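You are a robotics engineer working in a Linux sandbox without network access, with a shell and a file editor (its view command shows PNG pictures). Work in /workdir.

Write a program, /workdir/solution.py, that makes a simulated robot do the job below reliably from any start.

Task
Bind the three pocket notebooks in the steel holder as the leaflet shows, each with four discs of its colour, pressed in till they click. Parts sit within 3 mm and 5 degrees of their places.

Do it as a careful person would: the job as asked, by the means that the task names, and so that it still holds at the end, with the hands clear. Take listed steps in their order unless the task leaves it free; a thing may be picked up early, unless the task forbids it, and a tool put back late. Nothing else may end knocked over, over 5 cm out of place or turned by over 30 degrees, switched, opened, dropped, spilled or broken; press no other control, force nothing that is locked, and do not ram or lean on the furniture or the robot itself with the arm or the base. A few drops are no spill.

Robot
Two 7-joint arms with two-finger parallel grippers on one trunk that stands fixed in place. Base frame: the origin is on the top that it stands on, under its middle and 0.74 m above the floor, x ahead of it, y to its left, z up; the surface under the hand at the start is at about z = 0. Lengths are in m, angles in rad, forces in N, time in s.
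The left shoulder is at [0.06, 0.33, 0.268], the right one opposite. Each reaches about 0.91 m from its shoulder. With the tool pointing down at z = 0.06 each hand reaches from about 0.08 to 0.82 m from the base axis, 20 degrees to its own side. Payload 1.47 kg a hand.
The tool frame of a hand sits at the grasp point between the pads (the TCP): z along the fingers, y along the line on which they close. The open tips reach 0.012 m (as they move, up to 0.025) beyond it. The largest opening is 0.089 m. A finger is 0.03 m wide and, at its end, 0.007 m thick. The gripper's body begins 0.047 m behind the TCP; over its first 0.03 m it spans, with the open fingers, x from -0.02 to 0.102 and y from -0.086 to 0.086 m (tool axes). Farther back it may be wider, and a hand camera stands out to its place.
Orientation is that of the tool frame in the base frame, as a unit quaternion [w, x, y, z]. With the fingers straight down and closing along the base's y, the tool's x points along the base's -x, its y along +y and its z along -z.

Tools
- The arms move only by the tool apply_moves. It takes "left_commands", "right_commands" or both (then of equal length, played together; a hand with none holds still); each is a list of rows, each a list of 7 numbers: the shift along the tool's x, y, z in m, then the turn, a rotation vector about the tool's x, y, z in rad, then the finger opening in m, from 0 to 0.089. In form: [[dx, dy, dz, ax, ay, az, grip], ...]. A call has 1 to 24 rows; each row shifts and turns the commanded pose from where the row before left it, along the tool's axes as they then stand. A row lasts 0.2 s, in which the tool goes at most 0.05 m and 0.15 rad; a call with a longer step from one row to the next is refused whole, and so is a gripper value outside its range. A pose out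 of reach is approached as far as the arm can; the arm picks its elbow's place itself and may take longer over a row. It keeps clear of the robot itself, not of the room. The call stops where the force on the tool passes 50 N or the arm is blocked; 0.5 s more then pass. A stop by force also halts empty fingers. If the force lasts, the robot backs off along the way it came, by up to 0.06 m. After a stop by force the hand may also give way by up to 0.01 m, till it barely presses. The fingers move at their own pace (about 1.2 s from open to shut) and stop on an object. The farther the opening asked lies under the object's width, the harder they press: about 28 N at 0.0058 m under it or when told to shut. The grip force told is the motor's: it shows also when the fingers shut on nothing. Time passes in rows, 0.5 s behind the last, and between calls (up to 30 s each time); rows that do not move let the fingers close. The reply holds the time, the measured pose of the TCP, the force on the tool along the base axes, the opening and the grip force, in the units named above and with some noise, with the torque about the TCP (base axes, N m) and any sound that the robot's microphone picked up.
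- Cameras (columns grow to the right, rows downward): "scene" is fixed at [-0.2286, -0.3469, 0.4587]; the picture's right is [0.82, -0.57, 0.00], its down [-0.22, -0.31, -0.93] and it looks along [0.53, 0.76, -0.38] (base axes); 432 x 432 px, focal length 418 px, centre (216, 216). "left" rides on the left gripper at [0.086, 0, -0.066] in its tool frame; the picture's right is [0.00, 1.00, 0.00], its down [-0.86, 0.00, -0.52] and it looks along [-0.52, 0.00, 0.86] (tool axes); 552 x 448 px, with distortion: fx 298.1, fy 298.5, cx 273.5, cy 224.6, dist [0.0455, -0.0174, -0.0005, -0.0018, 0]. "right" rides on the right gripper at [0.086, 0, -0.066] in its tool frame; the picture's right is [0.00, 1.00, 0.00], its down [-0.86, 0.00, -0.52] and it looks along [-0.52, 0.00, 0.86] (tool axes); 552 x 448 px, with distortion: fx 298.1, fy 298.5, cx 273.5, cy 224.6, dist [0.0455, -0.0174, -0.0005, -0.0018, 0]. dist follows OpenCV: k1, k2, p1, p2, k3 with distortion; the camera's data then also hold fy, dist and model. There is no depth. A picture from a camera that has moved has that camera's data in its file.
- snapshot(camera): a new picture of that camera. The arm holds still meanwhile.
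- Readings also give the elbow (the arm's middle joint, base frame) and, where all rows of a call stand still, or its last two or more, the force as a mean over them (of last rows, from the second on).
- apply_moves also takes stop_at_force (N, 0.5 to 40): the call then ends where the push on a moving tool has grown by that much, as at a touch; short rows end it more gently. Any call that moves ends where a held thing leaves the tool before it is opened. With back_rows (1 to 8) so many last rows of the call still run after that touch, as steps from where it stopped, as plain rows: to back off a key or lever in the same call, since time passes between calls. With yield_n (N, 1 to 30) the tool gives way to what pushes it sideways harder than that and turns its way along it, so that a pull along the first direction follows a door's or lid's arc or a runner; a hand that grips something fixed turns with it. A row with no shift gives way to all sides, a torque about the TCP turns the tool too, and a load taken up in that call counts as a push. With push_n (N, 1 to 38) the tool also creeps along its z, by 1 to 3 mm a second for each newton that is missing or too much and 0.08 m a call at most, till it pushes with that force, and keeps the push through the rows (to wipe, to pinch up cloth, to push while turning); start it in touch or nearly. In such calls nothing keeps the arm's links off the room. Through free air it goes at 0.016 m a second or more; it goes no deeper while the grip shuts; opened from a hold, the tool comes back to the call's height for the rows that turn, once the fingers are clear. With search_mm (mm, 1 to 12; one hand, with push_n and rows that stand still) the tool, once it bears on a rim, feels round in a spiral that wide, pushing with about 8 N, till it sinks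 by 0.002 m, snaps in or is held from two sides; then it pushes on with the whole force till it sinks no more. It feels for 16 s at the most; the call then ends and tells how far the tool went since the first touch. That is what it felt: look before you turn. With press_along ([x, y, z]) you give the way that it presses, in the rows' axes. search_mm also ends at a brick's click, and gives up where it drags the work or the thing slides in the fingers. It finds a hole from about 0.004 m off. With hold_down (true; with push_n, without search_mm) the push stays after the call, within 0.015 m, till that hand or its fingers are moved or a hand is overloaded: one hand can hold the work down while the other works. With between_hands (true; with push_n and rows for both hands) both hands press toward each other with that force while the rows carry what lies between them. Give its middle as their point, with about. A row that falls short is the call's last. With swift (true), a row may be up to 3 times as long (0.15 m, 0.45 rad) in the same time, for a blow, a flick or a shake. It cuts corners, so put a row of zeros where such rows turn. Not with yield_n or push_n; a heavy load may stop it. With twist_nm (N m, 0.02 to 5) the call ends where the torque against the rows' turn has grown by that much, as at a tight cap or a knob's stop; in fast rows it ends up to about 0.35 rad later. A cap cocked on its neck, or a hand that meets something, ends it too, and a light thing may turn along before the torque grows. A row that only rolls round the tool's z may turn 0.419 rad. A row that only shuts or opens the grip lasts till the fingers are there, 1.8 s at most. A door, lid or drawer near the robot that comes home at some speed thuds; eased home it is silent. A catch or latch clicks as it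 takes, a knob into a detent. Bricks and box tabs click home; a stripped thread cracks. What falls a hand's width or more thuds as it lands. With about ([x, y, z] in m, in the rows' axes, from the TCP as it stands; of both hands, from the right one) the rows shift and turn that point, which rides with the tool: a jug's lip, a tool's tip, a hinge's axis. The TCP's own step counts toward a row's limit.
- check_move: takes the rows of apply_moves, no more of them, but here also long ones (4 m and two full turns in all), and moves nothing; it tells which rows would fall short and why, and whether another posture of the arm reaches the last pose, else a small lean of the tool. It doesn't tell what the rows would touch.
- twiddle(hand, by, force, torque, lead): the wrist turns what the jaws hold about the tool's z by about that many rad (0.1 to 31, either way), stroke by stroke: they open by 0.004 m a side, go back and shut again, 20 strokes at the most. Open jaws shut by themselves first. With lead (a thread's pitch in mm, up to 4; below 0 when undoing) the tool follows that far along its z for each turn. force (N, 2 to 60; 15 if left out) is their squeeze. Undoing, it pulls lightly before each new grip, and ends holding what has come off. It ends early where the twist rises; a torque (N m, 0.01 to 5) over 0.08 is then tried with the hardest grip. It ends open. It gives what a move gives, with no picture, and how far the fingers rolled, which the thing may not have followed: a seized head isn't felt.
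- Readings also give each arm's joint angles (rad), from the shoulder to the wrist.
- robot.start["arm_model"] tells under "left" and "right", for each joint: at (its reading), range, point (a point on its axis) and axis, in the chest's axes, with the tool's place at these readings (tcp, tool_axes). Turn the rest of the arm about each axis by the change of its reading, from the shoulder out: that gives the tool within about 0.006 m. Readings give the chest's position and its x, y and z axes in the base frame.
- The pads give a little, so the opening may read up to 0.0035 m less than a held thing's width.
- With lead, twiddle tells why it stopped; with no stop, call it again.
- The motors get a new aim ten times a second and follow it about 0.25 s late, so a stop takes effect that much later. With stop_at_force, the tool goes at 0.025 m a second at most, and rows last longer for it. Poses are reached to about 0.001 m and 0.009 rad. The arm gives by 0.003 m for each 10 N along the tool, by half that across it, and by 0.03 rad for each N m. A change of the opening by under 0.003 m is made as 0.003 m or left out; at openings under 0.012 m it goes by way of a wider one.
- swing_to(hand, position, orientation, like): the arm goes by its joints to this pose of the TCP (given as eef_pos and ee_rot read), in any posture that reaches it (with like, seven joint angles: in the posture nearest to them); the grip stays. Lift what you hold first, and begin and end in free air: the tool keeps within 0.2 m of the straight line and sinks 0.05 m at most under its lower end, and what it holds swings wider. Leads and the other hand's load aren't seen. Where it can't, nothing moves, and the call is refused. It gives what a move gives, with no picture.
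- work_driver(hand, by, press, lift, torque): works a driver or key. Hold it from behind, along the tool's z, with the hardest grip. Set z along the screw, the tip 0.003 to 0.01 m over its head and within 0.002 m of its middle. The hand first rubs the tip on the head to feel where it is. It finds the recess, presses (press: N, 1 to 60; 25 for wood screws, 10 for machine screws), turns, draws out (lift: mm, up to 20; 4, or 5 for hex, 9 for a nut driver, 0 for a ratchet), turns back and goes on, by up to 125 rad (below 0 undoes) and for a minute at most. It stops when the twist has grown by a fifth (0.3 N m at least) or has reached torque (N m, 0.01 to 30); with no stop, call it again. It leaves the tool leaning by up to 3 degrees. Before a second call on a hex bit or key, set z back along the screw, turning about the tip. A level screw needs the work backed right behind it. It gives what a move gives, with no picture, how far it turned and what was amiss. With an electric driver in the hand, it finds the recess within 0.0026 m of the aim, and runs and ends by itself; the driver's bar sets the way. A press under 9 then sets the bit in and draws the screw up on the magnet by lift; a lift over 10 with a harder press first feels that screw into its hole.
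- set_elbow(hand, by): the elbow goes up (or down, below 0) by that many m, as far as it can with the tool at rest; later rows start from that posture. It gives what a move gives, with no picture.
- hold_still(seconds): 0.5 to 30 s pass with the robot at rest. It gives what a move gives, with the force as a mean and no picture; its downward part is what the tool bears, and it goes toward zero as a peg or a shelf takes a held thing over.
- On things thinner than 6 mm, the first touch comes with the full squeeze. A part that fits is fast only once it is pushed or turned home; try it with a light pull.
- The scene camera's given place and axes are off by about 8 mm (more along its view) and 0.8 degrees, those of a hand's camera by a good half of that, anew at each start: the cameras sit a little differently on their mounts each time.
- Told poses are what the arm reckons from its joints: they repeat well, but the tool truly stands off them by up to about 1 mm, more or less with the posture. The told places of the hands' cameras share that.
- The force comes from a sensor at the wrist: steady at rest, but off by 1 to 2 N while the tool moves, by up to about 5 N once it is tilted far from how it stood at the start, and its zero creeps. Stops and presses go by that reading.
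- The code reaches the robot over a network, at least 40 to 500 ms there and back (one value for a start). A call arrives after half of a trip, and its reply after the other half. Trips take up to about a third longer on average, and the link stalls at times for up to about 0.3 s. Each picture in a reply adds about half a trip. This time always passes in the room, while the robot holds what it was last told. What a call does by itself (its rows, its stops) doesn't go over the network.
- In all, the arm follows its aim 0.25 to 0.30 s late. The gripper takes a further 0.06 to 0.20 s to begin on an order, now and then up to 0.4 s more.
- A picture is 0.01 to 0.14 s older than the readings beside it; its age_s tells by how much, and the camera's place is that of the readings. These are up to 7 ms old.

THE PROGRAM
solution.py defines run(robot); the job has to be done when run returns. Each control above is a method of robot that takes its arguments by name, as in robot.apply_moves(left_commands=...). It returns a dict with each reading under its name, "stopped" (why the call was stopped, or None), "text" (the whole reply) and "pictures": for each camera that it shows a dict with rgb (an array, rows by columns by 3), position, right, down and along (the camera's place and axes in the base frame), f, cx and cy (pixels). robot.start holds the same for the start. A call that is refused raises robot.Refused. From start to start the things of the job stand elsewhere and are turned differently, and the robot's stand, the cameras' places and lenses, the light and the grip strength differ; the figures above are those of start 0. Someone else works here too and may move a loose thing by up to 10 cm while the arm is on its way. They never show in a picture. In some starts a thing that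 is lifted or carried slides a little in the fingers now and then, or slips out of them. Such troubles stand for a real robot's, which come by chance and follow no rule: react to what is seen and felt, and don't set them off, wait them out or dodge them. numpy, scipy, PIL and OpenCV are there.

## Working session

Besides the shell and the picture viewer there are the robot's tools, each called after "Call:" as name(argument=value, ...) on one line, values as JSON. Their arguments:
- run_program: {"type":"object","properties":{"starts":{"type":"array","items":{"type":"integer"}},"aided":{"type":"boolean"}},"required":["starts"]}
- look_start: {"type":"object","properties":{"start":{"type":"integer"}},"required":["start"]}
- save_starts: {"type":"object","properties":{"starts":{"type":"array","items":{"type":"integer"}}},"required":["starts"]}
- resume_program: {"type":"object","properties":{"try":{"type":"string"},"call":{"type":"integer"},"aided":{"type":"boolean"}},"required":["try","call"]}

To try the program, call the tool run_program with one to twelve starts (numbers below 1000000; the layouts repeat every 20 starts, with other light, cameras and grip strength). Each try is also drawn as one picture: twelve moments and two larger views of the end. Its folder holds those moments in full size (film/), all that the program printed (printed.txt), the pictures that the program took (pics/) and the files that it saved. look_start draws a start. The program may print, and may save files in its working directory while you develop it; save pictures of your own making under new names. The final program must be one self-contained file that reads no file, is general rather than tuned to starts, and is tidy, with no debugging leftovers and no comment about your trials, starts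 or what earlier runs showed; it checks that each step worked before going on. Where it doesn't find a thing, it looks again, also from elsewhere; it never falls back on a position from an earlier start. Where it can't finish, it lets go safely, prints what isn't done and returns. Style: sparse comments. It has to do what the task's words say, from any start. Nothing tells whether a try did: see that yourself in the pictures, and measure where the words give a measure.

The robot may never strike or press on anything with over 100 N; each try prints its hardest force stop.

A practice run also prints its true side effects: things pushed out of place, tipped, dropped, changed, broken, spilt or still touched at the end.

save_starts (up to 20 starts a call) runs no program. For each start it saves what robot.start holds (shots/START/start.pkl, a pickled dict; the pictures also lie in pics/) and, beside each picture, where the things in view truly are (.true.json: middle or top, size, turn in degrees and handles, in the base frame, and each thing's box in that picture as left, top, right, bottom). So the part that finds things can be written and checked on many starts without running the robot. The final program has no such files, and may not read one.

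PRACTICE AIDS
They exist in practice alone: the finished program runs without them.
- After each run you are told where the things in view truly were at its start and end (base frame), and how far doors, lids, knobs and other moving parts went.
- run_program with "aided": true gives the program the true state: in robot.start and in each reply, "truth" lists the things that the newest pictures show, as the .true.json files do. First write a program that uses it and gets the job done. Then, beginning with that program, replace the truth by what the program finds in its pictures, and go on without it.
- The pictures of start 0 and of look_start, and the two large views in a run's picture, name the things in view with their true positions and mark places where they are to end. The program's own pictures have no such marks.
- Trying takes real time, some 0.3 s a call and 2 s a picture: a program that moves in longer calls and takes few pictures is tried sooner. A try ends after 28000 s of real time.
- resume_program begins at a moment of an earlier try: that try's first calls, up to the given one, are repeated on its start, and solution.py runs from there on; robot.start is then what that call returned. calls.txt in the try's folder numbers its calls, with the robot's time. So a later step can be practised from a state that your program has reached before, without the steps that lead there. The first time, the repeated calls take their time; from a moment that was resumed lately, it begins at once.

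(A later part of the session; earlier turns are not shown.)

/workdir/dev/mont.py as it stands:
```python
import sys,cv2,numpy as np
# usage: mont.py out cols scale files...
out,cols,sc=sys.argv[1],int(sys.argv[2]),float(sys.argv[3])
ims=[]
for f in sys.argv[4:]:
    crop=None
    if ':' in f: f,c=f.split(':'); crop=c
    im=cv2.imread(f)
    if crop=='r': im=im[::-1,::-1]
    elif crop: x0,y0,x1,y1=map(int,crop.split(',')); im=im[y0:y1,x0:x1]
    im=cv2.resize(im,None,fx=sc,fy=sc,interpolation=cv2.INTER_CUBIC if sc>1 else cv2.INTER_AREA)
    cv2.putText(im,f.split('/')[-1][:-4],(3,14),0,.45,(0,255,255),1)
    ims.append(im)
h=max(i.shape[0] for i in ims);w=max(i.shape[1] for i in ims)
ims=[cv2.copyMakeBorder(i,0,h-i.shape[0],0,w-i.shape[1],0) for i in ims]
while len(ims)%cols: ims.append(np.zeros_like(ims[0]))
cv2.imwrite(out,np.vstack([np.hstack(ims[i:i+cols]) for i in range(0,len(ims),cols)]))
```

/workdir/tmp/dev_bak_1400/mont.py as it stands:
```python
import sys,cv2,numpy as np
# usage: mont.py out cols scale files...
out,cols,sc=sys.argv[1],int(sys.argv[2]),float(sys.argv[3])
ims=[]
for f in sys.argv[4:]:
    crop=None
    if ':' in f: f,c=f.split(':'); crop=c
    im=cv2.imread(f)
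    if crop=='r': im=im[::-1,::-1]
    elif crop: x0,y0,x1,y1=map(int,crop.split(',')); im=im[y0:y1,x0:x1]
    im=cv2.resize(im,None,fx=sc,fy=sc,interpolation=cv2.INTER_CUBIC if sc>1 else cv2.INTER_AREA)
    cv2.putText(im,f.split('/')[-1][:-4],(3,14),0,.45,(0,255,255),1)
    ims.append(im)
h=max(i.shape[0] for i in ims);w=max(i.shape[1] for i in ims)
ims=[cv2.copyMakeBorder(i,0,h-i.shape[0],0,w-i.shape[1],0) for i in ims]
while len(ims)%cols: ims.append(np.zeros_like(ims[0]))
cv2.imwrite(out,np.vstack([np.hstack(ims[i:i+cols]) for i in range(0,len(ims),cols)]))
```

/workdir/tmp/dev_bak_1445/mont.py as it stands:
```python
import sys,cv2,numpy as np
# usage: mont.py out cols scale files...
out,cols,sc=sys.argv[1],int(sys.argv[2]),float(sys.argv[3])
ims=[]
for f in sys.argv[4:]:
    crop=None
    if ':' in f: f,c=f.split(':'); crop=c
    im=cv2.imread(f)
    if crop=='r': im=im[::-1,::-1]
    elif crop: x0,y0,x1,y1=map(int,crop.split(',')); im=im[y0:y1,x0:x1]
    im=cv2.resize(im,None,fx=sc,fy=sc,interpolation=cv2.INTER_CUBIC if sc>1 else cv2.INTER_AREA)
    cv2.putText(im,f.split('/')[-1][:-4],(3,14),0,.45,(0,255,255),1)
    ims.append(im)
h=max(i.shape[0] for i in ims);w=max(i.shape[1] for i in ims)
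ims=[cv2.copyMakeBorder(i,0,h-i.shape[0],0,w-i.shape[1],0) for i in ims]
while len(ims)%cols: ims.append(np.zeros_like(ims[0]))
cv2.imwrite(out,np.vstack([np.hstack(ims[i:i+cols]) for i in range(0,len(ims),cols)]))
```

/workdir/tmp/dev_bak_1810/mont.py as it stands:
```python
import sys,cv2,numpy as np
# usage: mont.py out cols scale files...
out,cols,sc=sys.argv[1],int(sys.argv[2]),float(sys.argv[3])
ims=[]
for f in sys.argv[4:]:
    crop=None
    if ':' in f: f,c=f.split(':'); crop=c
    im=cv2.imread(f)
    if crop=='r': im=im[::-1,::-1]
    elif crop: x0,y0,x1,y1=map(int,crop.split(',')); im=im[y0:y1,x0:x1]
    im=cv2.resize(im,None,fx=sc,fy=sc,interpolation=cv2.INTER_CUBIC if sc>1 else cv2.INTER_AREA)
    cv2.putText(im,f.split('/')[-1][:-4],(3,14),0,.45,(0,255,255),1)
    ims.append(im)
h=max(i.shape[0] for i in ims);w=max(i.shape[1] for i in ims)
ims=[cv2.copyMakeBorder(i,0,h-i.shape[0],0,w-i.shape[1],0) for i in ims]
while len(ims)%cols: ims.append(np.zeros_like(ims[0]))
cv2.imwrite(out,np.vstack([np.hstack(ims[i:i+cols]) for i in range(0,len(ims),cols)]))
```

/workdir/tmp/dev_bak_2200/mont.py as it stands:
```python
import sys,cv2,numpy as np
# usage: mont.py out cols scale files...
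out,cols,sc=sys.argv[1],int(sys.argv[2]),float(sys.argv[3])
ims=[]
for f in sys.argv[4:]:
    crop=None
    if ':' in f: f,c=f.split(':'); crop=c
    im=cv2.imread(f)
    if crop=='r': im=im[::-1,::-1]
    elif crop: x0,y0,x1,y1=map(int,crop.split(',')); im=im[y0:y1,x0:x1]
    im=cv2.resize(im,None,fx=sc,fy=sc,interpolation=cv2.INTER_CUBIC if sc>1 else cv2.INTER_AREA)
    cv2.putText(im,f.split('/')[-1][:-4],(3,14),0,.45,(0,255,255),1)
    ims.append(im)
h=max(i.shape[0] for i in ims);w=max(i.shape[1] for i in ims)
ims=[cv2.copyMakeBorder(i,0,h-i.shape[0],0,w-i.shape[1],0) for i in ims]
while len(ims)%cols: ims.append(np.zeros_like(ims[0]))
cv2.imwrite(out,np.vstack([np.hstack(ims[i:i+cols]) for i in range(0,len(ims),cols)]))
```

```bash
cd /workdir; files=$(for s in 138 139 140 141 142 143 144 145 146 147; do ls runs/061_start$s/pics/*.png | grep -v scene | sort -t/ -k4 -n | tail -1; done); echo $files; python3 dev/mont.py tmp/m.png 5 0.7 $files
```

```text
runs/061_start138/pics/428_left.png runs/061_start139/pics/391_left.png runs/061_start140/pics/421_left.png runs/061_start141/pics/398_left.png runs/061_start142/pics/396_left.png runs/061_start143/pics/448_left.png runs/061_start144/pics/451_right.png runs/061_start145/pics/480_left.png runs/061_start146/pics/412_left.png runs/061_start147/pics/390_left.png
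```

View /workdir/tmp/m.png

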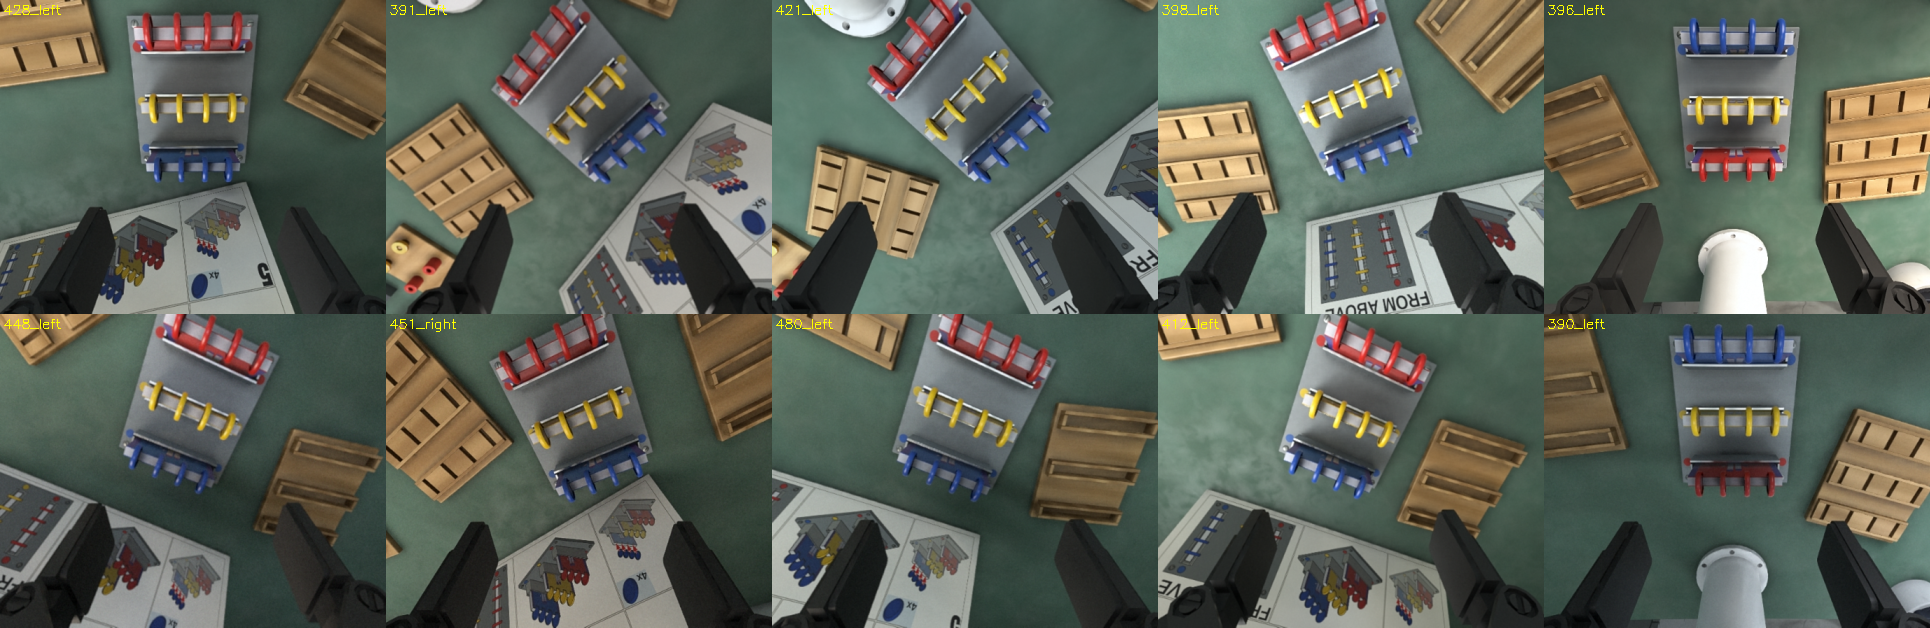

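View /workdir/runs/061_start145/film.png

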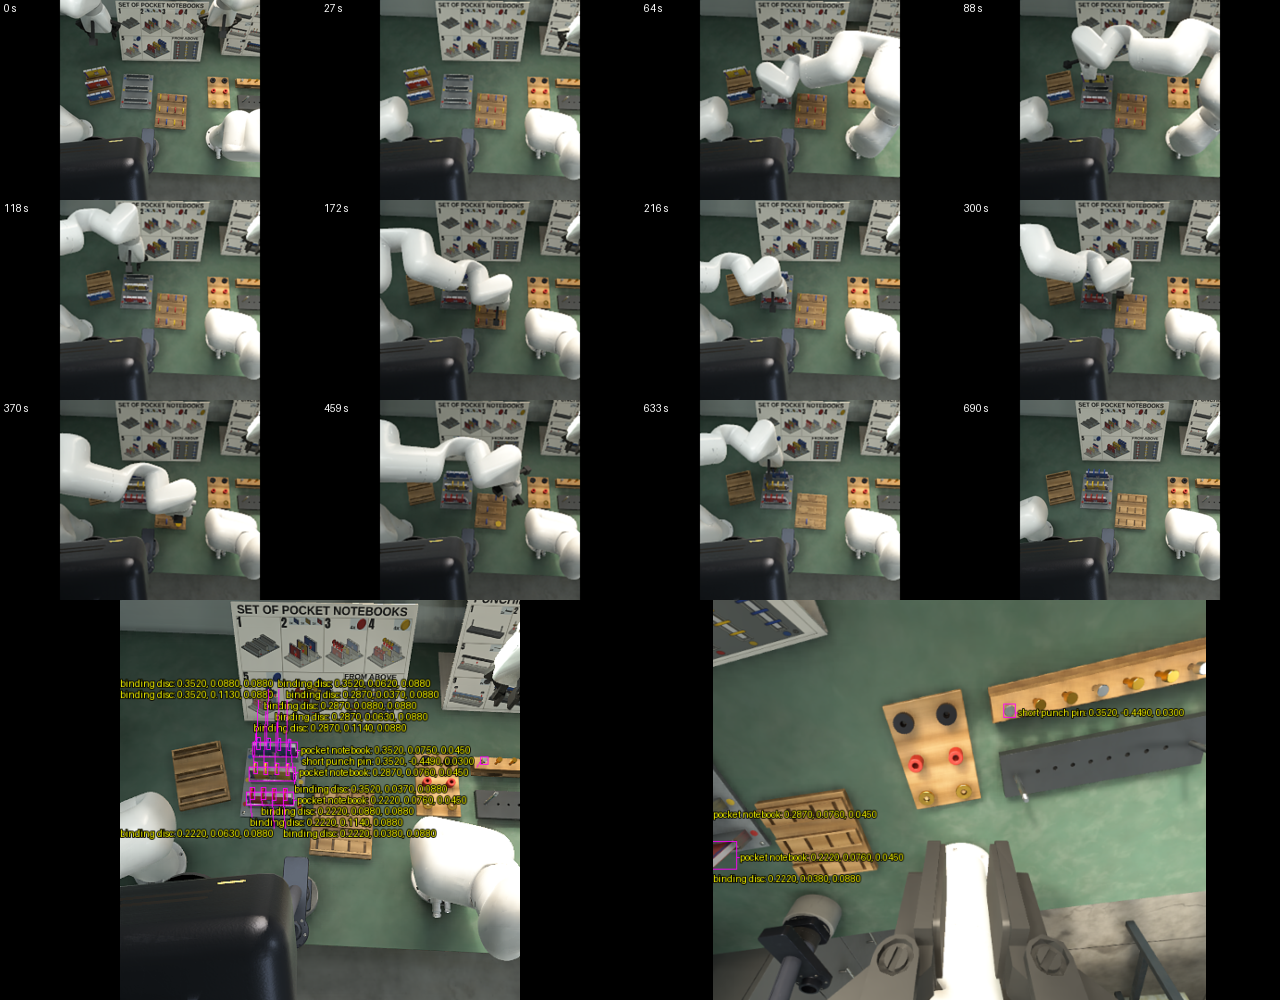

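Call:
run_program(starts=[148,149,150,151,152,153,154,155,156,157])

```text
start 148: the program ran to its end; ended at 633 s after 429 calls; force stops 0; side effects: none; picture: runs/062_start148/film.png
truly, at the start (base frame, m): pocket notebook middle [0.333, 0.469, 0.049], turned -103.0 degrees; pocket notebook middle [0.396, 0.455, 0.049], turned -103.0 degrees; pocket notebook middle [0.27, 0.483, 0.049], turned -103.0 degrees; binding disc middle [0.22, 0.103, 0.026], turned -83.0 degrees; binding disc middle [0.233, -0.01, 0.026], turned -83.0 degrees; binding disc middle [0.29, 0.035, 0.026], turned -83.0 degrees; binding disc middle [0.347, 0.08, 0.026], turned -83.0 degrees; binding disc middle [0.229, 0.027, 0.026], turned -83.0 degrees; binding disc middle [0.281, 0.11, 0.026], turned -83.0 degrees; binding disc middle [0.295, -0.003, 0.026], turned -83.0 degrees; binding disc middle [0.343, 0.117, 0.026], turned -83.0 degrees; binding disc middle [0.224, 0.065, 0.026], turned -83.0 degrees; binding disc middle [0.286, 0.072, 0.026], turned -83.0 degrees; binding disc middle [0.352, 0.042, 0.026], turned -83.0 degrees; binding disc middle [0.356, 0.004, 0.026], turned -83.0 degrees; notebook rack middle [0.333, 0.469, 0.013], turned -103.0 degrees
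truly, at the end (base frame, m): pocket notebook middle [0.272, 0.274, 0.045], turned -90.0 degrees; pocket notebook middle [0.337, 0.274, 0.045], turned -90.0 degrees; pocket notebook middle [0.402, 0.275, 0.045], turned -90.0 degrees; binding disc middle [0.272, 0.312, 0.088], turned -90.0 degrees; binding disc middle [0.272, 0.287, 0.088], turned 90.0 degrees; binding disc middle [0.272, 0.262, 0.088], turned -90.0 degrees; binding disc middle [0.272, 0.236, 0.088], turned -90.0 degrees; binding disc middle [0.337, 0.312, 0.088], turned -90.0 degrees; binding disc middle [0.337, 0.287, 0.088], turned -90.0 degrees; binding disc middle [0.337, 0.262, 0.088], turned -90.0 degrees; binding disc middle [0.337, 0.236, 0.088], turned -90.0 degrees; binding disc middle [0.402, 0.288, 0.088], turned -90.0 degrees; binding disc middle [0.402, 0.237, 0.088], turned -90.0 degrees; binding disc middle [0.402, 0.313, 0.088], turned -90.0 degrees; binding disc middle [0.402, 0.263, 0.088], turned -90.0 degrees; short punch pin middle [0.402, -0.357, 0.03], turned -90.0 degrees
setback: the left hand lost its part
all three notebooks are bound

start 149: the program ran to its end; ended at 522 s after 354 calls; force stops 0; side effects: none; picture: runs/062_start149/film.png
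truly, at the start (base frame, m): pocket notebook middle [0.1, 0.576, 0.049], turned -86.0 degrees; binding disc middle [0.154, 0.089, 0.026], turned -71.0 degrees; binding disc middle [0.2, 0.145, 0.026], turned -71.0 degrees; binding disc middle [0.246, 0.202, 0.026], turned -71.0 degrees; binding disc middle [0.141, 0.125, 0.026], turned -71.0 degrees; binding disc middle [0.175, 0.217, 0.026], turned -71.0 degrees; binding disc middle [0.212, 0.109, 0.026], turned -71.0 degrees; binding disc middle [0.234, 0.237, 0.026], turned -71.0 degrees; binding disc middle [0.129, 0.161, 0.026], turned -71.0 degrees; binding disc middle [0.187, 0.181, 0.026], turned -71.0 degrees; binding disc middle [0.258, 0.166, 0.026], turned -71.0 degrees; binding disc middle [0.271, 0.13, 0.026], turned -71.0 degrees; leaflet middle [0.55, 0.282, 0.133], turned -95.0 degrees; thumb nut middle [0.357, -0.01, 0.017], turned 90.0 degrees; thumb nut middle [0.357, -0.07, 0.017], turned 90.0 degrees; short punch pin middle [0.352, -0.149, 0.03], turned -90.0 degrees
truly, at the end (base frame, m): pocket notebook middle [0.222, 0.375, 0.045], turned -90.0 degrees; pocket notebook middle [0.287, 0.374, 0.045], turned -90.0 degrees; pocket notebook middle [0.352, 0.376, 0.045], turned -90.0 degrees; binding disc middle [0.222, 0.413, 0.088], turned 90.0 degrees; binding disc middle [0.222, 0.337, 0.088], turned 90.0 degrees; binding disc middle [0.222, 0.388, 0.088], turned -90.0 degrees; binding disc middle [0.222, 0.363, 0.088], turned -90.0 degrees; binding disc middle [0.287, 0.387, 0.088], turned -90.0 degrees; binding disc middle [0.287, 0.412, 0.088], turned 90.0 degrees; binding disc middle [0.287, 0.336, 0.088], turned -90.0 degrees; binding disc middle [0.287, 0.362, 0.088], turned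 -90.0 degrees; binding disc middle [0.352, 0.414, 0.088], turned 90.0 degrees; binding disc middle [0.352, 0.388, 0.088], turned 90.0 degrees; binding disc middle [0.352, 0.363, 0.088], turned 90.0 degrees; binding disc middle [0.352, 0.337, 0.088], turned -90.0 degrees; short punch pin middle [0.352, -0.257, 0.03], turned -90.0 degrees
all three notebooks are bound

start 150: the program ran to its end; ended at 586 s after 405 calls; force stops 0; side effects: none; picture: runs/062_start150/film.png
truly, at the start (base frame, m): pocket notebook middle [0.365, 0.471, 0.049], turned -65.0 degrees; pocket notebook middle [0.424, 0.498, 0.049], turned -65.0 degrees; pocket notebook middle [0.306, 0.443, 0.049], turned -65.0 degrees; binding disc middle [0.25, 0.069, 0.026], turned -64.0 degrees; binding disc middle [0.3, -0.034, 0.026], turned -64.0 degrees; binding disc middle [0.339, 0.027, 0.026], turned -64.0 degrees; binding disc middle [0.379, 0.089, 0.026], turned -64.0 degrees; binding disc middle [0.283, 0.0, 0.026], turned -64.0 degrees; binding disc middle [0.306, 0.096, 0.026], turned -64.0 degrees; binding disc middle [0.356, -0.007, 0.026], turned -64.0 degrees; binding disc middle [0.362, 0.123, 0.026], turned -64.0 degrees; binding disc middle [0.267, 0.035, 0.026], turned -64.0 degrees; binding disc middle [0.323, 0.062, 0.026], turned -64.0 degrees; binding disc middle [0.395, 0.054, 0.026], turned -64.0 degrees; binding disc middle [0.412, 0.02, 0.026], turned -64.0 degrees; disc rack middle [0.33, 0.044, 0.01], turned -64.0 degrees
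truly, at the end (base frame, m): pocket notebook middle [0.272, 0.275, 0.045], turned -90.0 degrees; pocket notebook middle [0.337, 0.275, 0.045], turned -90.0 degrees; pocket notebook middle [0.402, 0.274, 0.045], turned -90.0 degrees; binding disc middle [0.272, 0.287, 0.088], turned -90.0 degrees; binding disc middle [0.272, 0.262, 0.088], turned -90.0 degrees; binding disc middle [0.272, 0.236, 0.088], turned -90.0 degrees; binding disc middle [0.272, 0.313, 0.088], turned 90.0 degrees; binding disc middle [0.337, 0.313, 0.088], turned -90.0 degrees; binding disc middle [0.337, 0.287, 0.088], turned -90.0 degrees; binding disc middle [0.337, 0.262, 0.088], turned -90.0 degrees; binding disc middle [0.337, 0.236, 0.088], turned -90.0 degrees; binding disc middle [0.402, 0.287, 0.088], turned -90.0 degrees; binding disc middle [0.402, 0.236, 0.088], turned -90.0 degrees; binding disc middle [0.402, 0.262, 0.088], turned -90.0 degrees; binding disc middle [0.402, 0.312, 0.088], turned -90.0 degrees; short punch pin middle [0.402, -0.357, 0.03], turned -90.0 degrees
setback: the left hand lost its part
all three notebooks are bound

start 151: the program ran to its end; ended at 541 s after 349 calls; force stops 0; side effects: none; picture: runs/062_start151/film.png
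truly, at the start (base frame, m): pocket notebook middle [0.32, 0.543, 0.049], turned -120.0 degrees; pocket notebook middle [0.376, 0.51, 0.049], turned -120.0 degrees; pocket notebook middle [0.264, 0.576, 0.049], turned -120.0 degrees; binding disc middle [0.288, 0.019, 0.026], turned -55.0 degrees; binding disc middle [0.316, 0.086, 0.026], turned -55.0 degrees; binding disc middle [0.345, 0.152, 0.026], turned -55.0 degrees; binding disc middle [0.266, 0.05, 0.026], turned -55.0 degrees; binding disc middle [0.273, 0.148, 0.026], turned -55.0 degrees; binding disc middle [0.338, 0.054, 0.026], turned -55.0 degrees; binding disc middle [0.324, 0.183, 0.026], turned -55.0 degrees; binding disc middle [0.295, 0.117, 0.026], turned -55.0 degrees; binding disc middle [0.367, 0.121, 0.026], turned -55.0 degrees; binding disc middle [0.389, 0.09, 0.026], turned -55.0 degrees; disc rack middle [0.304, 0.1, 0.01], turned -55.0 degrees; thumb nut middle [0.407, -0.06, 0.017], turned 90.0 degrees; urethane buffer middle [0.347, -0.06, 0.02], turned -90.0 degrees
truly, at the end (base frame, m): pocket notebook middle [0.272, 0.324, 0.045], turned -90.0 degrees; pocket notebook middle [0.337, 0.324, 0.045], turned -90.0 degrees; pocket notebook middle [0.402, 0.324, 0.045], turned -90.0 degrees; binding disc middle [0.272, 0.362, 0.088], turned 90.0 degrees; binding disc middle [0.272, 0.337, 0.088], turned -90.0 degrees; binding disc middle [0.272, 0.312, 0.088], turned -90.0 degrees; binding disc middle [0.272, 0.286, 0.088], turned 90.0 degrees; binding disc middle [0.337, 0.337, 0.088], turned -90.0 degrees; binding disc middle [0.337, 0.362, 0.088], turned -90.0 degrees; binding disc middle [0.337, 0.312, 0.088], turned -90.0 degrees; binding disc middle [0.337, 0.286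, 0.088], turned -90.0 degrees; binding disc middle [0.402, 0.362, 0.088], turned 90.0 degrees; binding disc middle [0.402, 0.312, 0.088], turned -90.0 degrees; binding disc middle [0.402, 0.286, 0.088], turned -90.0 degrees; binding disc middle [0.402, 0.337, 0.088], turned 90.0 degrees; short punch pin middle [0.402, -0.307, 0.03], turned -90.0 degrees
all three notebooks are bound

start 152: the program ran to its end; ended at 474 s after 355 calls; force stops 0; side effects: none; picture: runs/062_start152/film.png
truly, at the start (base frame, m): pocket notebook middle [0.216, 0.457, 0.049], turned -81.0 degrees; pocket notebook middle [0.28, 0.467, 0.049], turned -81.0 degrees; binding disc middle [0.125, 0.006, 0.026], turned -85.0 degrees; binding disc middle [0.242, 0.093, 0.026], turned -85.0 degrees; binding disc middle [0.177, 0.125, 0.026], turned -85.0 degrees; binding disc middle [0.187, 0.012, 0.026], turned -85.0 degrees; binding disc middle [0.239, 0.131, 0.026], turned -85.0 degrees; binding disc middle [0.246, 0.055, 0.026], turned -85.0 degrees; binding disc middle [0.249, 0.017, 0.026], turned -85.0 degrees; leaflet middle [0.566, 0.352, 0.133], turned -94.0 degrees; thumb nut middle [0.357, -0.11, 0.017], turned 90.0 degrees; notebook rack middle [0.216, 0.457, 0.013], turned -81.0 degrees; urethane buffer middle [0.297, -0.11, 0.02], turned -90.0 degrees; brass spacer middle [0.237, -0.11, 0.021], turned -90.0 degrees; thumb nut middle [0.357, -0.17, 0.017], turned 90.0 degrees; peg board middle [0.297, -0.14, 0.011], turned -90.0 degrees
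truly, at the end (base frame, m): pocket notebook middle [0.222, 0.275, 0.045], turned -90.0 degrees; pocket notebook middle [0.287, 0.274, 0.045], turned -90.0 degrees; pocket notebook middle [0.352, 0.276, 0.045], turned -90.0 degrees; binding disc middle [0.222, 0.313, 0.088], turned -90.0 degrees; binding disc middle [0.222, 0.287, 0.088], turned -90.0 degrees; binding disc middle [0.222, 0.262, 0.088], turned -90.0 degrees; binding disc middle [0.222, 0.236, 0.088], turned -90.0 degrees; binding disc middle [0.287, 0.287, 0.088], turned -90.0 degrees; binding disc middle [0.287, 0.313, 0.088], turned -90.0 degrees; binding disc middle [0.287, 0.262, 0.088], turned -90.0 degrees; binding disc middle [0.287, 0.236, 0.088], turned -90.0 degrees; binding disc middle [0.352, 0.314, 0.088], turned -90.0 degrees; binding disc middle [0.352, 0.289, 0.088], turned -90.0 degrees; binding disc middle [0.352, 0.263, 0.088], turned -90.0 degrees; binding disc middle [0.352, 0.238, 0.088], turned -90.0 degrees; short punch pin middle [0.352, -0.357, 0.03], turned -90.0 degrees
all three notebooks are bound

start 153: the program ran to its end; ended at 471 s after 348 calls; force stops 0; side effects: none; picture: runs/062_start153/film.png
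truly, at the start (base frame, m): pocket notebook middle [0.32, 0.541, 0.049], turned -72.0 degrees; pocket notebook middle [0.382, 0.561, 0.049], turned -72.0 degrees; pocket notebook middle [0.258, 0.522, 0.049], turned -72.0 degrees; binding disc middle [0.282, 0.197, 0.026], turned -90.0 degrees; binding disc middle [0.283, 0.083, 0.026], turned -90.0 degrees; binding disc middle [0.344, 0.121, 0.026], turned -90.0 degrees; binding disc middle [0.406, 0.16, 0.026], turned -90.0 degrees; binding disc middle [0.282, 0.121, 0.026], turned -90.0 degrees; binding disc middle [0.344, 0.197, 0.026], turned -90.0 degrees; binding disc middle [0.345, 0.083, 0.026], turned -90.0 degrees; binding disc middle [0.406, 0.198, 0.026], turned -90.0 degrees; binding disc middle [0.282, 0.159, 0.026], turned -90.0 degrees; binding disc middle [0.344, 0.159, 0.026], turned -90.0 degrees; binding disc middle [0.406, 0.122, 0.026], turned -90.0 degrees; binding disc middle [0.407, 0.084, 0.026], turned -90.0 degrees; thumb nut middle [0.407, -0.06, 0.017], turned 90.0 degrees
truly, at the end (base frame, m): pocket notebook middle [0.272, 0.324, 0.045], turned -90.0 degrees; pocket notebook middle [0.337, 0.324, 0.045], turned -90.0 degrees; pocket notebook middle [0.401, 0.324, 0.045], turned -90.0 degrees; binding disc middle [0.272, 0.312, 0.088], turned -90.0 degrees; binding disc middle [0.272, 0.337, 0.088], turned -90.0 degrees; binding disc middle [0.272, 0.286, 0.088], turned -90.0 degrees; binding disc middle [0.272, 0.363, 0.088], turned 90.0 degrees; binding disc middle [0.337, 0.337, 0.088], turned -90.0 degrees; binding disc middle [0.337, 0.286, 0.088], turned -90.0 degrees; binding disc middle [0.337, 0.312, 0.088], turned -89.0 degrees; binding disc middle [0.337, 0.363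, 0.088], turned 90.0 degrees; binding disc middle [0.401, 0.312, 0.088], turned -90.0 degrees; binding disc middle [0.402, 0.286, 0.088], turned -90.0 degrees; binding disc middle [0.401, 0.363, 0.088], turned 90.0 degrees; binding disc middle [0.401, 0.337, 0.088], turned -90.0 degrees; short punch pin middle [0.402, -0.307, 0.03], turned -90.0 degrees
all three notebooks are bound

start 154: the program ran to its end; ended at 620 s after 345 calls; force stops 0; side effects: none; picture: runs/062_start154/film.png
truly, at the start (base frame, m): pocket notebook middle [0.302, 0.514, 0.049], turned -102.0 degrees; pocket notebook middle [0.366, 0.5, 0.049], turned -102.0 degrees; pocket notebook middle [0.239, 0.528, 0.049], turned -102.0 degrees; binding disc middle [0.255, 0.162, 0.026], turned -88.0 degrees; binding disc middle [0.259, 0.048, 0.026], turned -88.0 degrees; binding disc middle [0.32, 0.089, 0.026], turned -88.0 degrees; binding disc middle [0.38, 0.129, 0.026], turned -88.0 degrees; binding disc middle [0.258, 0.086, 0.026], turned -88.0 degrees; binding disc middle [0.316, 0.165, 0.026], turned -88.0 degrees; binding disc middle [0.321, 0.051, 0.026], turned -88.0 degrees; binding disc middle [0.378, 0.167, 0.026], turned -88.0 degrees; binding disc middle [0.256, 0.124, 0.026], turned -88.0 degrees; binding disc middle [0.318, 0.127, 0.026], turned -88.0 degrees; binding disc middle [0.382, 0.091, 0.026], turned -88.0 degrees; binding disc middle [0.383, 0.053, 0.026], turned -88.0 degrees; notebook rack middle [0.302, 0.514, 0.013], turned -102.0 degrees
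truly, at the end (base frame, m): pocket notebook middle [0.222, 0.324, 0.045], turned -90.0 degrees; pocket notebook middle [0.287, 0.324, 0.045], turned -90.0 degrees; pocket notebook middle [0.352, 0.324, 0.045], turned -90.0 degrees; binding disc middle [0.222, 0.337, 0.088], turned -90.0 degrees; binding disc middle [0.222, 0.312, 0.088], turned -90.0 degrees; binding disc middle [0.222, 0.286, 0.088], turned -90.0 degrees; binding disc middle [0.222, 0.362, 0.088], turned 90.0 degrees; binding disc middle [0.287, 0.337, 0.088], turned -90.0 degrees; binding disc middle [0.287, 0.286, 0.088], turned -90.0 degrees; binding disc middle [0.287, 0.312, 0.088], turned -89.0 degrees; binding disc middle [0.287, 0.362, 0.088], turned 90.0 degrees; binding disc middle [0.352, 0.312, 0.088], turned -90.0 degrees; binding disc middle [0.352, 0.286, 0.088], turned -90.0 degrees; binding disc middle [0.352, 0.363, 0.088], turned 90.0 degrees; binding disc middle [0.352, 0.337, 0.088], turned 90.0 degrees; short punch pin middle [0.352, -0.307, 0.03], turned -90.0 degrees
all three notebooks are bound

start 155: the program ran to its end; ended at 1981 s after 1262 calls; force stops 0; side effects: disc red0 on the floor; picture: runs/062_start155/film.png
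truly, at the start (base frame, m): pocket notebook middle [0.289, 0.246, 0.049], turned -87.0 degrees; pocket notebook middle [0.354, 0.249, 0.049], turned -87.0 degrees; pocket notebook middle [0.224, 0.243, 0.049], turned -87.0 degrees; binding disc middle [0.262, -0.078, 0.026], turned -117.0 degrees; binding disc middle [0.211, -0.18, 0.026], turned -117.0 degrees; binding disc middle [0.283, -0.174, 0.026], turned -117.0 degrees; binding disc middle [0.356, -0.168, 0.026], turned -117.0 degrees; binding disc middle [0.228, -0.146, 0.026], turned -117.0 degrees; binding disc middle [0.318, -0.106, 0.026], turned -117.0 degrees; binding disc middle [0.266, -0.208, 0.026], turned -117.0 degrees; binding disc middle [0.373, -0.134, 0.026], turned -117.0 degrees; binding disc middle [0.245, -0.112, 0.026], turned -117.0 degrees; binding disc middle [0.3, -0.14, 0.026], turned -117.0 degrees; binding disc middle [0.339, -0.202, 0.026], turned -117.0 degrees; binding disc middle [0.322, -0.236, 0.026], turned -117.0 degrees; thumb nut middle [0.357, -0.31, 0.017], turned 90.0 degrees
truly, at the end (base frame, m): pocket notebook middle [0.222, 0.074, 0.045], turned -90.0 degrees; pocket notebook middle [0.287, 0.074, 0.045], turned -90.0 degrees; pocket notebook middle [0.352, 0.074, 0.045], turned -90.0 degrees; binding disc middle [0.222, 0.087, 0.088], turned 90.0 degrees; binding disc middle [0.222, 0.036, 0.088], turned -90.0 degrees; binding disc middle [0.222, 0.062, 0.088], turned -90.0 degrees; binding disc middle [0.287, 0.113, 0.088], turned -90.0 degrees; binding disc middle [0.287, 0.036, 0.088], turned -90.0 degrees; binding disc middle [0.287, 0.062, 0.088], turned -90.0 degrees; binding disc middle [0.287, 0.087, 0.088], turned -90.0 degrees; binding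 disc middle [0.352, 0.036, 0.088], turned -90.0 degrees; binding disc middle [0.352, 0.062, 0.088], turned -90.0 degrees; binding disc middle [0.352, 0.087, 0.088], turned -90.0 degrees; binding disc middle [0.352, 0.113, 0.088], turned -90.0 degrees; short punch pin middle [0.352, -0.449, 0.03], turned -90.0 degrees; long punch pin middle [0.352, -0.485, 0.032], turned -90.0 degrees
setback: the left hand lost its part
setback: the left hand lost its part
setback: a red part is not found
setback: a red part is not found
setback: a red part is not found
setback: a red part is not found
setback: a red part is not found
setback: a red part is not found
setback: the left hand lost its part
setback: the yellow disc is not where it was
setback: a red part is not found
setback: a red part is not found
setback: a red part is not found
setback: a red part is not found
setback: a red part is not found
setback: a red part is not found
not done: red disc 4

start 156: the program ran to its end; ended at 497 s after 351 calls; force stops 0; side effects: none; picture: runs/062_start156/film.png
truly, at the start (base frame, m): pocket notebook middle [0.261, 0.5, 0.049], turned -72.0 degrees; pocket notebook middle [0.323, 0.52, 0.049], turned -72.0 degrees; pocket notebook middle [0.199, 0.48, 0.049], turned -72.0 degrees; binding disc middle [0.253, 0.085, 0.026], turned -76.0 degrees; binding disc middle [0.28, -0.026, 0.026], turned -76.0 degrees; binding disc middle [0.331, 0.026, 0.026], turned -76.0 degrees; binding disc middle [0.382, 0.077, 0.026], turned -76.0 degrees; binding disc middle [0.271, 0.011, 0.026], turned -76.0 degrees; binding disc middle [0.313, 0.1, 0.026], turned -76.0 degrees; binding disc middle [0.34, -0.011, 0.026], turned -76.0 degrees; binding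 disc middle [0.373, 0.114, 0.026], turned -76.0 degrees; binding disc middle [0.262, 0.048, 0.026], turned -76.0 degrees; binding disc middle [0.322, 0.063, 0.026], turned -76.0 degrees; binding disc middle [0.391, 0.04, 0.026], turned -76.0 degrees; binding disc middle [0.4, 0.003, 0.026], turned -76.0 degrees; thumb nut middle [0.407, -0.11, 0.017], turned 90.0 degrees
truly, at the end (base frame, m): pocket notebook middle [0.272, 0.275, 0.045], turned -90.0 degrees; pocket notebook middle [0.337, 0.274, 0.045], turned -90.0 degrees; pocket notebook middle [0.402, 0.274, 0.045], turned -90.0 degrees; binding disc middle [0.272, 0.287, 0.088], turned -90.0 degrees; binding disc middle [0.272, 0.262, 0.088], turned -90.0 degrees; binding disc middle [0.272, 0.236, 0.088], turned -90.0 degrees; binding disc middle [0.272, 0.313, 0.088], turned 90.0 degrees; binding disc middle [0.337, 0.287, 0.088], turned -90.0 degrees; binding disc middle [0.337, 0.236, 0.088], turned -90.0 degrees; binding disc middle [0.337, 0.262, 0.088], turned -90.0 degrees; binding disc middle [0.337, 0.312, 0.088], turned -90.0 degrees; binding disc middle [0.402, 0.312, 0.088], turned -90.0 degrees; binding disc middle [0.402, 0.236, 0.088], turned -90.0 degrees; binding disc middle [0.402, 0.262, 0.088], turned -90.0 degrees; binding disc middle [0.402, 0.287, 0.088], turned -90.0 degrees; short punch pin middle [0.402, -0.357, 0.03], turned -90.0 degrees
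all three notebooks are bound

start 157: the program ran to its end; ended at 479 s after 352 calls; force stops 0; side effects: none; picture: runs/062_start157/film.png
truly, at the start (base frame, m): pocket notebook middle [0.165, 0.132, 0.049], turned -63.0 degrees; pocket notebook middle [0.223, 0.161, 0.049], turned -63.0 degrees; pocket notebook middle [0.107, 0.102, 0.049], turned -63.0 degrees; binding disc middle [0.186, -0.337, 0.026], turned -78.0 degrees; binding disc middle [0.238, -0.287, 0.026], turned -78.0 degrees; binding disc middle [0.291, -0.237, 0.026], turned -78.0 degrees; binding disc middle [0.178, -0.3, 0.026], turned -78.0 degrees; binding disc middle [0.222, -0.213, 0.026], turned -78.0 degrees; binding disc middle [0.246, -0.324, 0.026], turned -78.0 degrees; binding disc middle [0.283, -0.2, 0.026], turned -78.0 degrees; binding disc middle [0.17, -0.263, 0.026], turned -78.0 degrees; binding disc middle [0.23, -0.25, 0.026], turned -78.0 degrees; binding disc middle [0.299, -0.274, 0.026], turned -78.0 degrees; binding disc middle [0.307, -0.311, 0.026], turned -78.0 degrees; leaflet middle [0.532, 0.038, 0.133], turned -94.0 degrees; short punch pin middle [0.352, -0.549, 0.03], turned -90.0 degrees
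truly, at the end (base frame, m): pocket notebook middle [0.222, -0.026, 0.045], turned -90.0 degrees; pocket notebook middle [0.287, -0.026, 0.045], turned -90.0 degrees; pocket notebook middle [0.352, -0.026, 0.045], turned -90.0 degrees; binding disc middle [0.287, 0.012, 0.088], turned -90.0 degrees; binding disc middle [0.287, -0.038, 0.088], turned -90.0 degrees; binding disc middle [0.287, -0.013, 0.088], turned -90.0 degrees; binding disc middle [0.287, -0.064, 0.088], turned -90.0 degrees; binding disc middle [0.352, 0.012, 0.088], turned 90.0 degrees; binding disc middle [0.352, -0.013, 0.088], turned -90.0 degrees; binding disc middle [0.352, -0.064, 0.088], turned 90.0 degrees; binding disc middle [0.352, -0.038, 0.088], turned 90.0 degrees; long punch pin middle [0.352, -0.585, 0.032], turned -90.0 degrees; short punch pin middle [0.352, -0.549, 0.03], turned -90.0 degrees; long punch pin middle [0.352, -0.621, 0.032], turned -90.0 degrees; brass spacer middle [0.237, -0.47, 0.021], turned -90.0 degrees; short punch pin middle [0.352, -0.657, 0.03], turned -90.0 degrees
all three notebooks are bound
```

```bash
cd /workdir; files=$(for s in 148 149 150 151 152 153 154 155 156 157; do ls runs/062_start$s/pics/*.png | grep -v scene | sort -t/ -k4 -n | tail -1; done); python3 dev/mont.py tmp/m.png 5 0.7 $files; ls runs/062_start155; head -c 1500 runs/062_start155/calls.txt; echo; grep -nE 'left the|leaves|slid|thud|lost|stopp' runs/062_start155/calls.txt | head -20
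```

```text
calls.txt
film
film.png
pics
printed.txt
solution.py
1 0.1 s snapshot
2 0.6 s snapshot
3 2.5 s swing_to
4 3.7 s apply_moves
5 3.9 s snapshot
6 8.2 s swing_to
7 9.7 s swing_to
8 9.9 s snapshot
9 13.1 s swing_to
10 13.2 s snapshot
11 15.6 s swing_to
12 15.8 s snapshot
13 20.2 s swing_to
14 22.3 s swing_to
15 23.5 s apply_moves
16 23.7 s snapshot
17 27.1 s swing_to
18 27.3 s snapshot
19 30.0 s apply_moves
20 33.1 s swing_to
21 33.3 s check_move
22 35.1 s apply_moves
23 35.3 s snapshot
24 38.8 s apply_moves
25 40.5 s apply_moves
26 42.1 s apply_moves
27 43.7 s apply_moves
28 45.5 s swing_to
29 45.7 s check_move
30 47.5 s apply_moves
31 47.6 s snapshot
32 49.0 s apply_moves
33 54.3 s apply_moves
34 55.5 s apply_moves
35 56.5 s apply_moves
36 58.0 s apply_moves
37 59.6 s apply_moves
38 59.8 s snapshot
39 61.2 s apply_moves
40 63.4 s swing_to
41 63.6 s check_move
42 65.3 s apply_moves
43 65.5 s snapshot
44 69.0 s apply_moves
45 70.8 s apply_moves
46 72.3 s apply_moves
47 73.9 s apply_moves
48 75.9 s swing_to
49 76.0 s check_move
50 77.8 s apply_moves
51 78.0 s snapshot
52 79.3 s apply_moves
53 82.7 s apply_moves
54 83.8 s apply_moves
55 84.8 s apply_moves
56 86.0 s apply_moves
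57 87.1 s apply_moves
58 88.3 s apply_moves
59 89.4 s apply_moves
60 90.6 s apply_moves
61 91.7 s apply_moves
62 92.9 s apply_moves
63 94.0 s apply_moves
64 95.1 s apply_moves
65 96.9 s apply_moves
66 98.4 s apply_moves
67 98.6 s snapshot
68 100.1 s apply_moves
69 102.9 s swing_to
70 105.2 s swing_to
71 105.4 s snapshot
72 108.9 s swing_to
73 109.1 s snapshot
74
```

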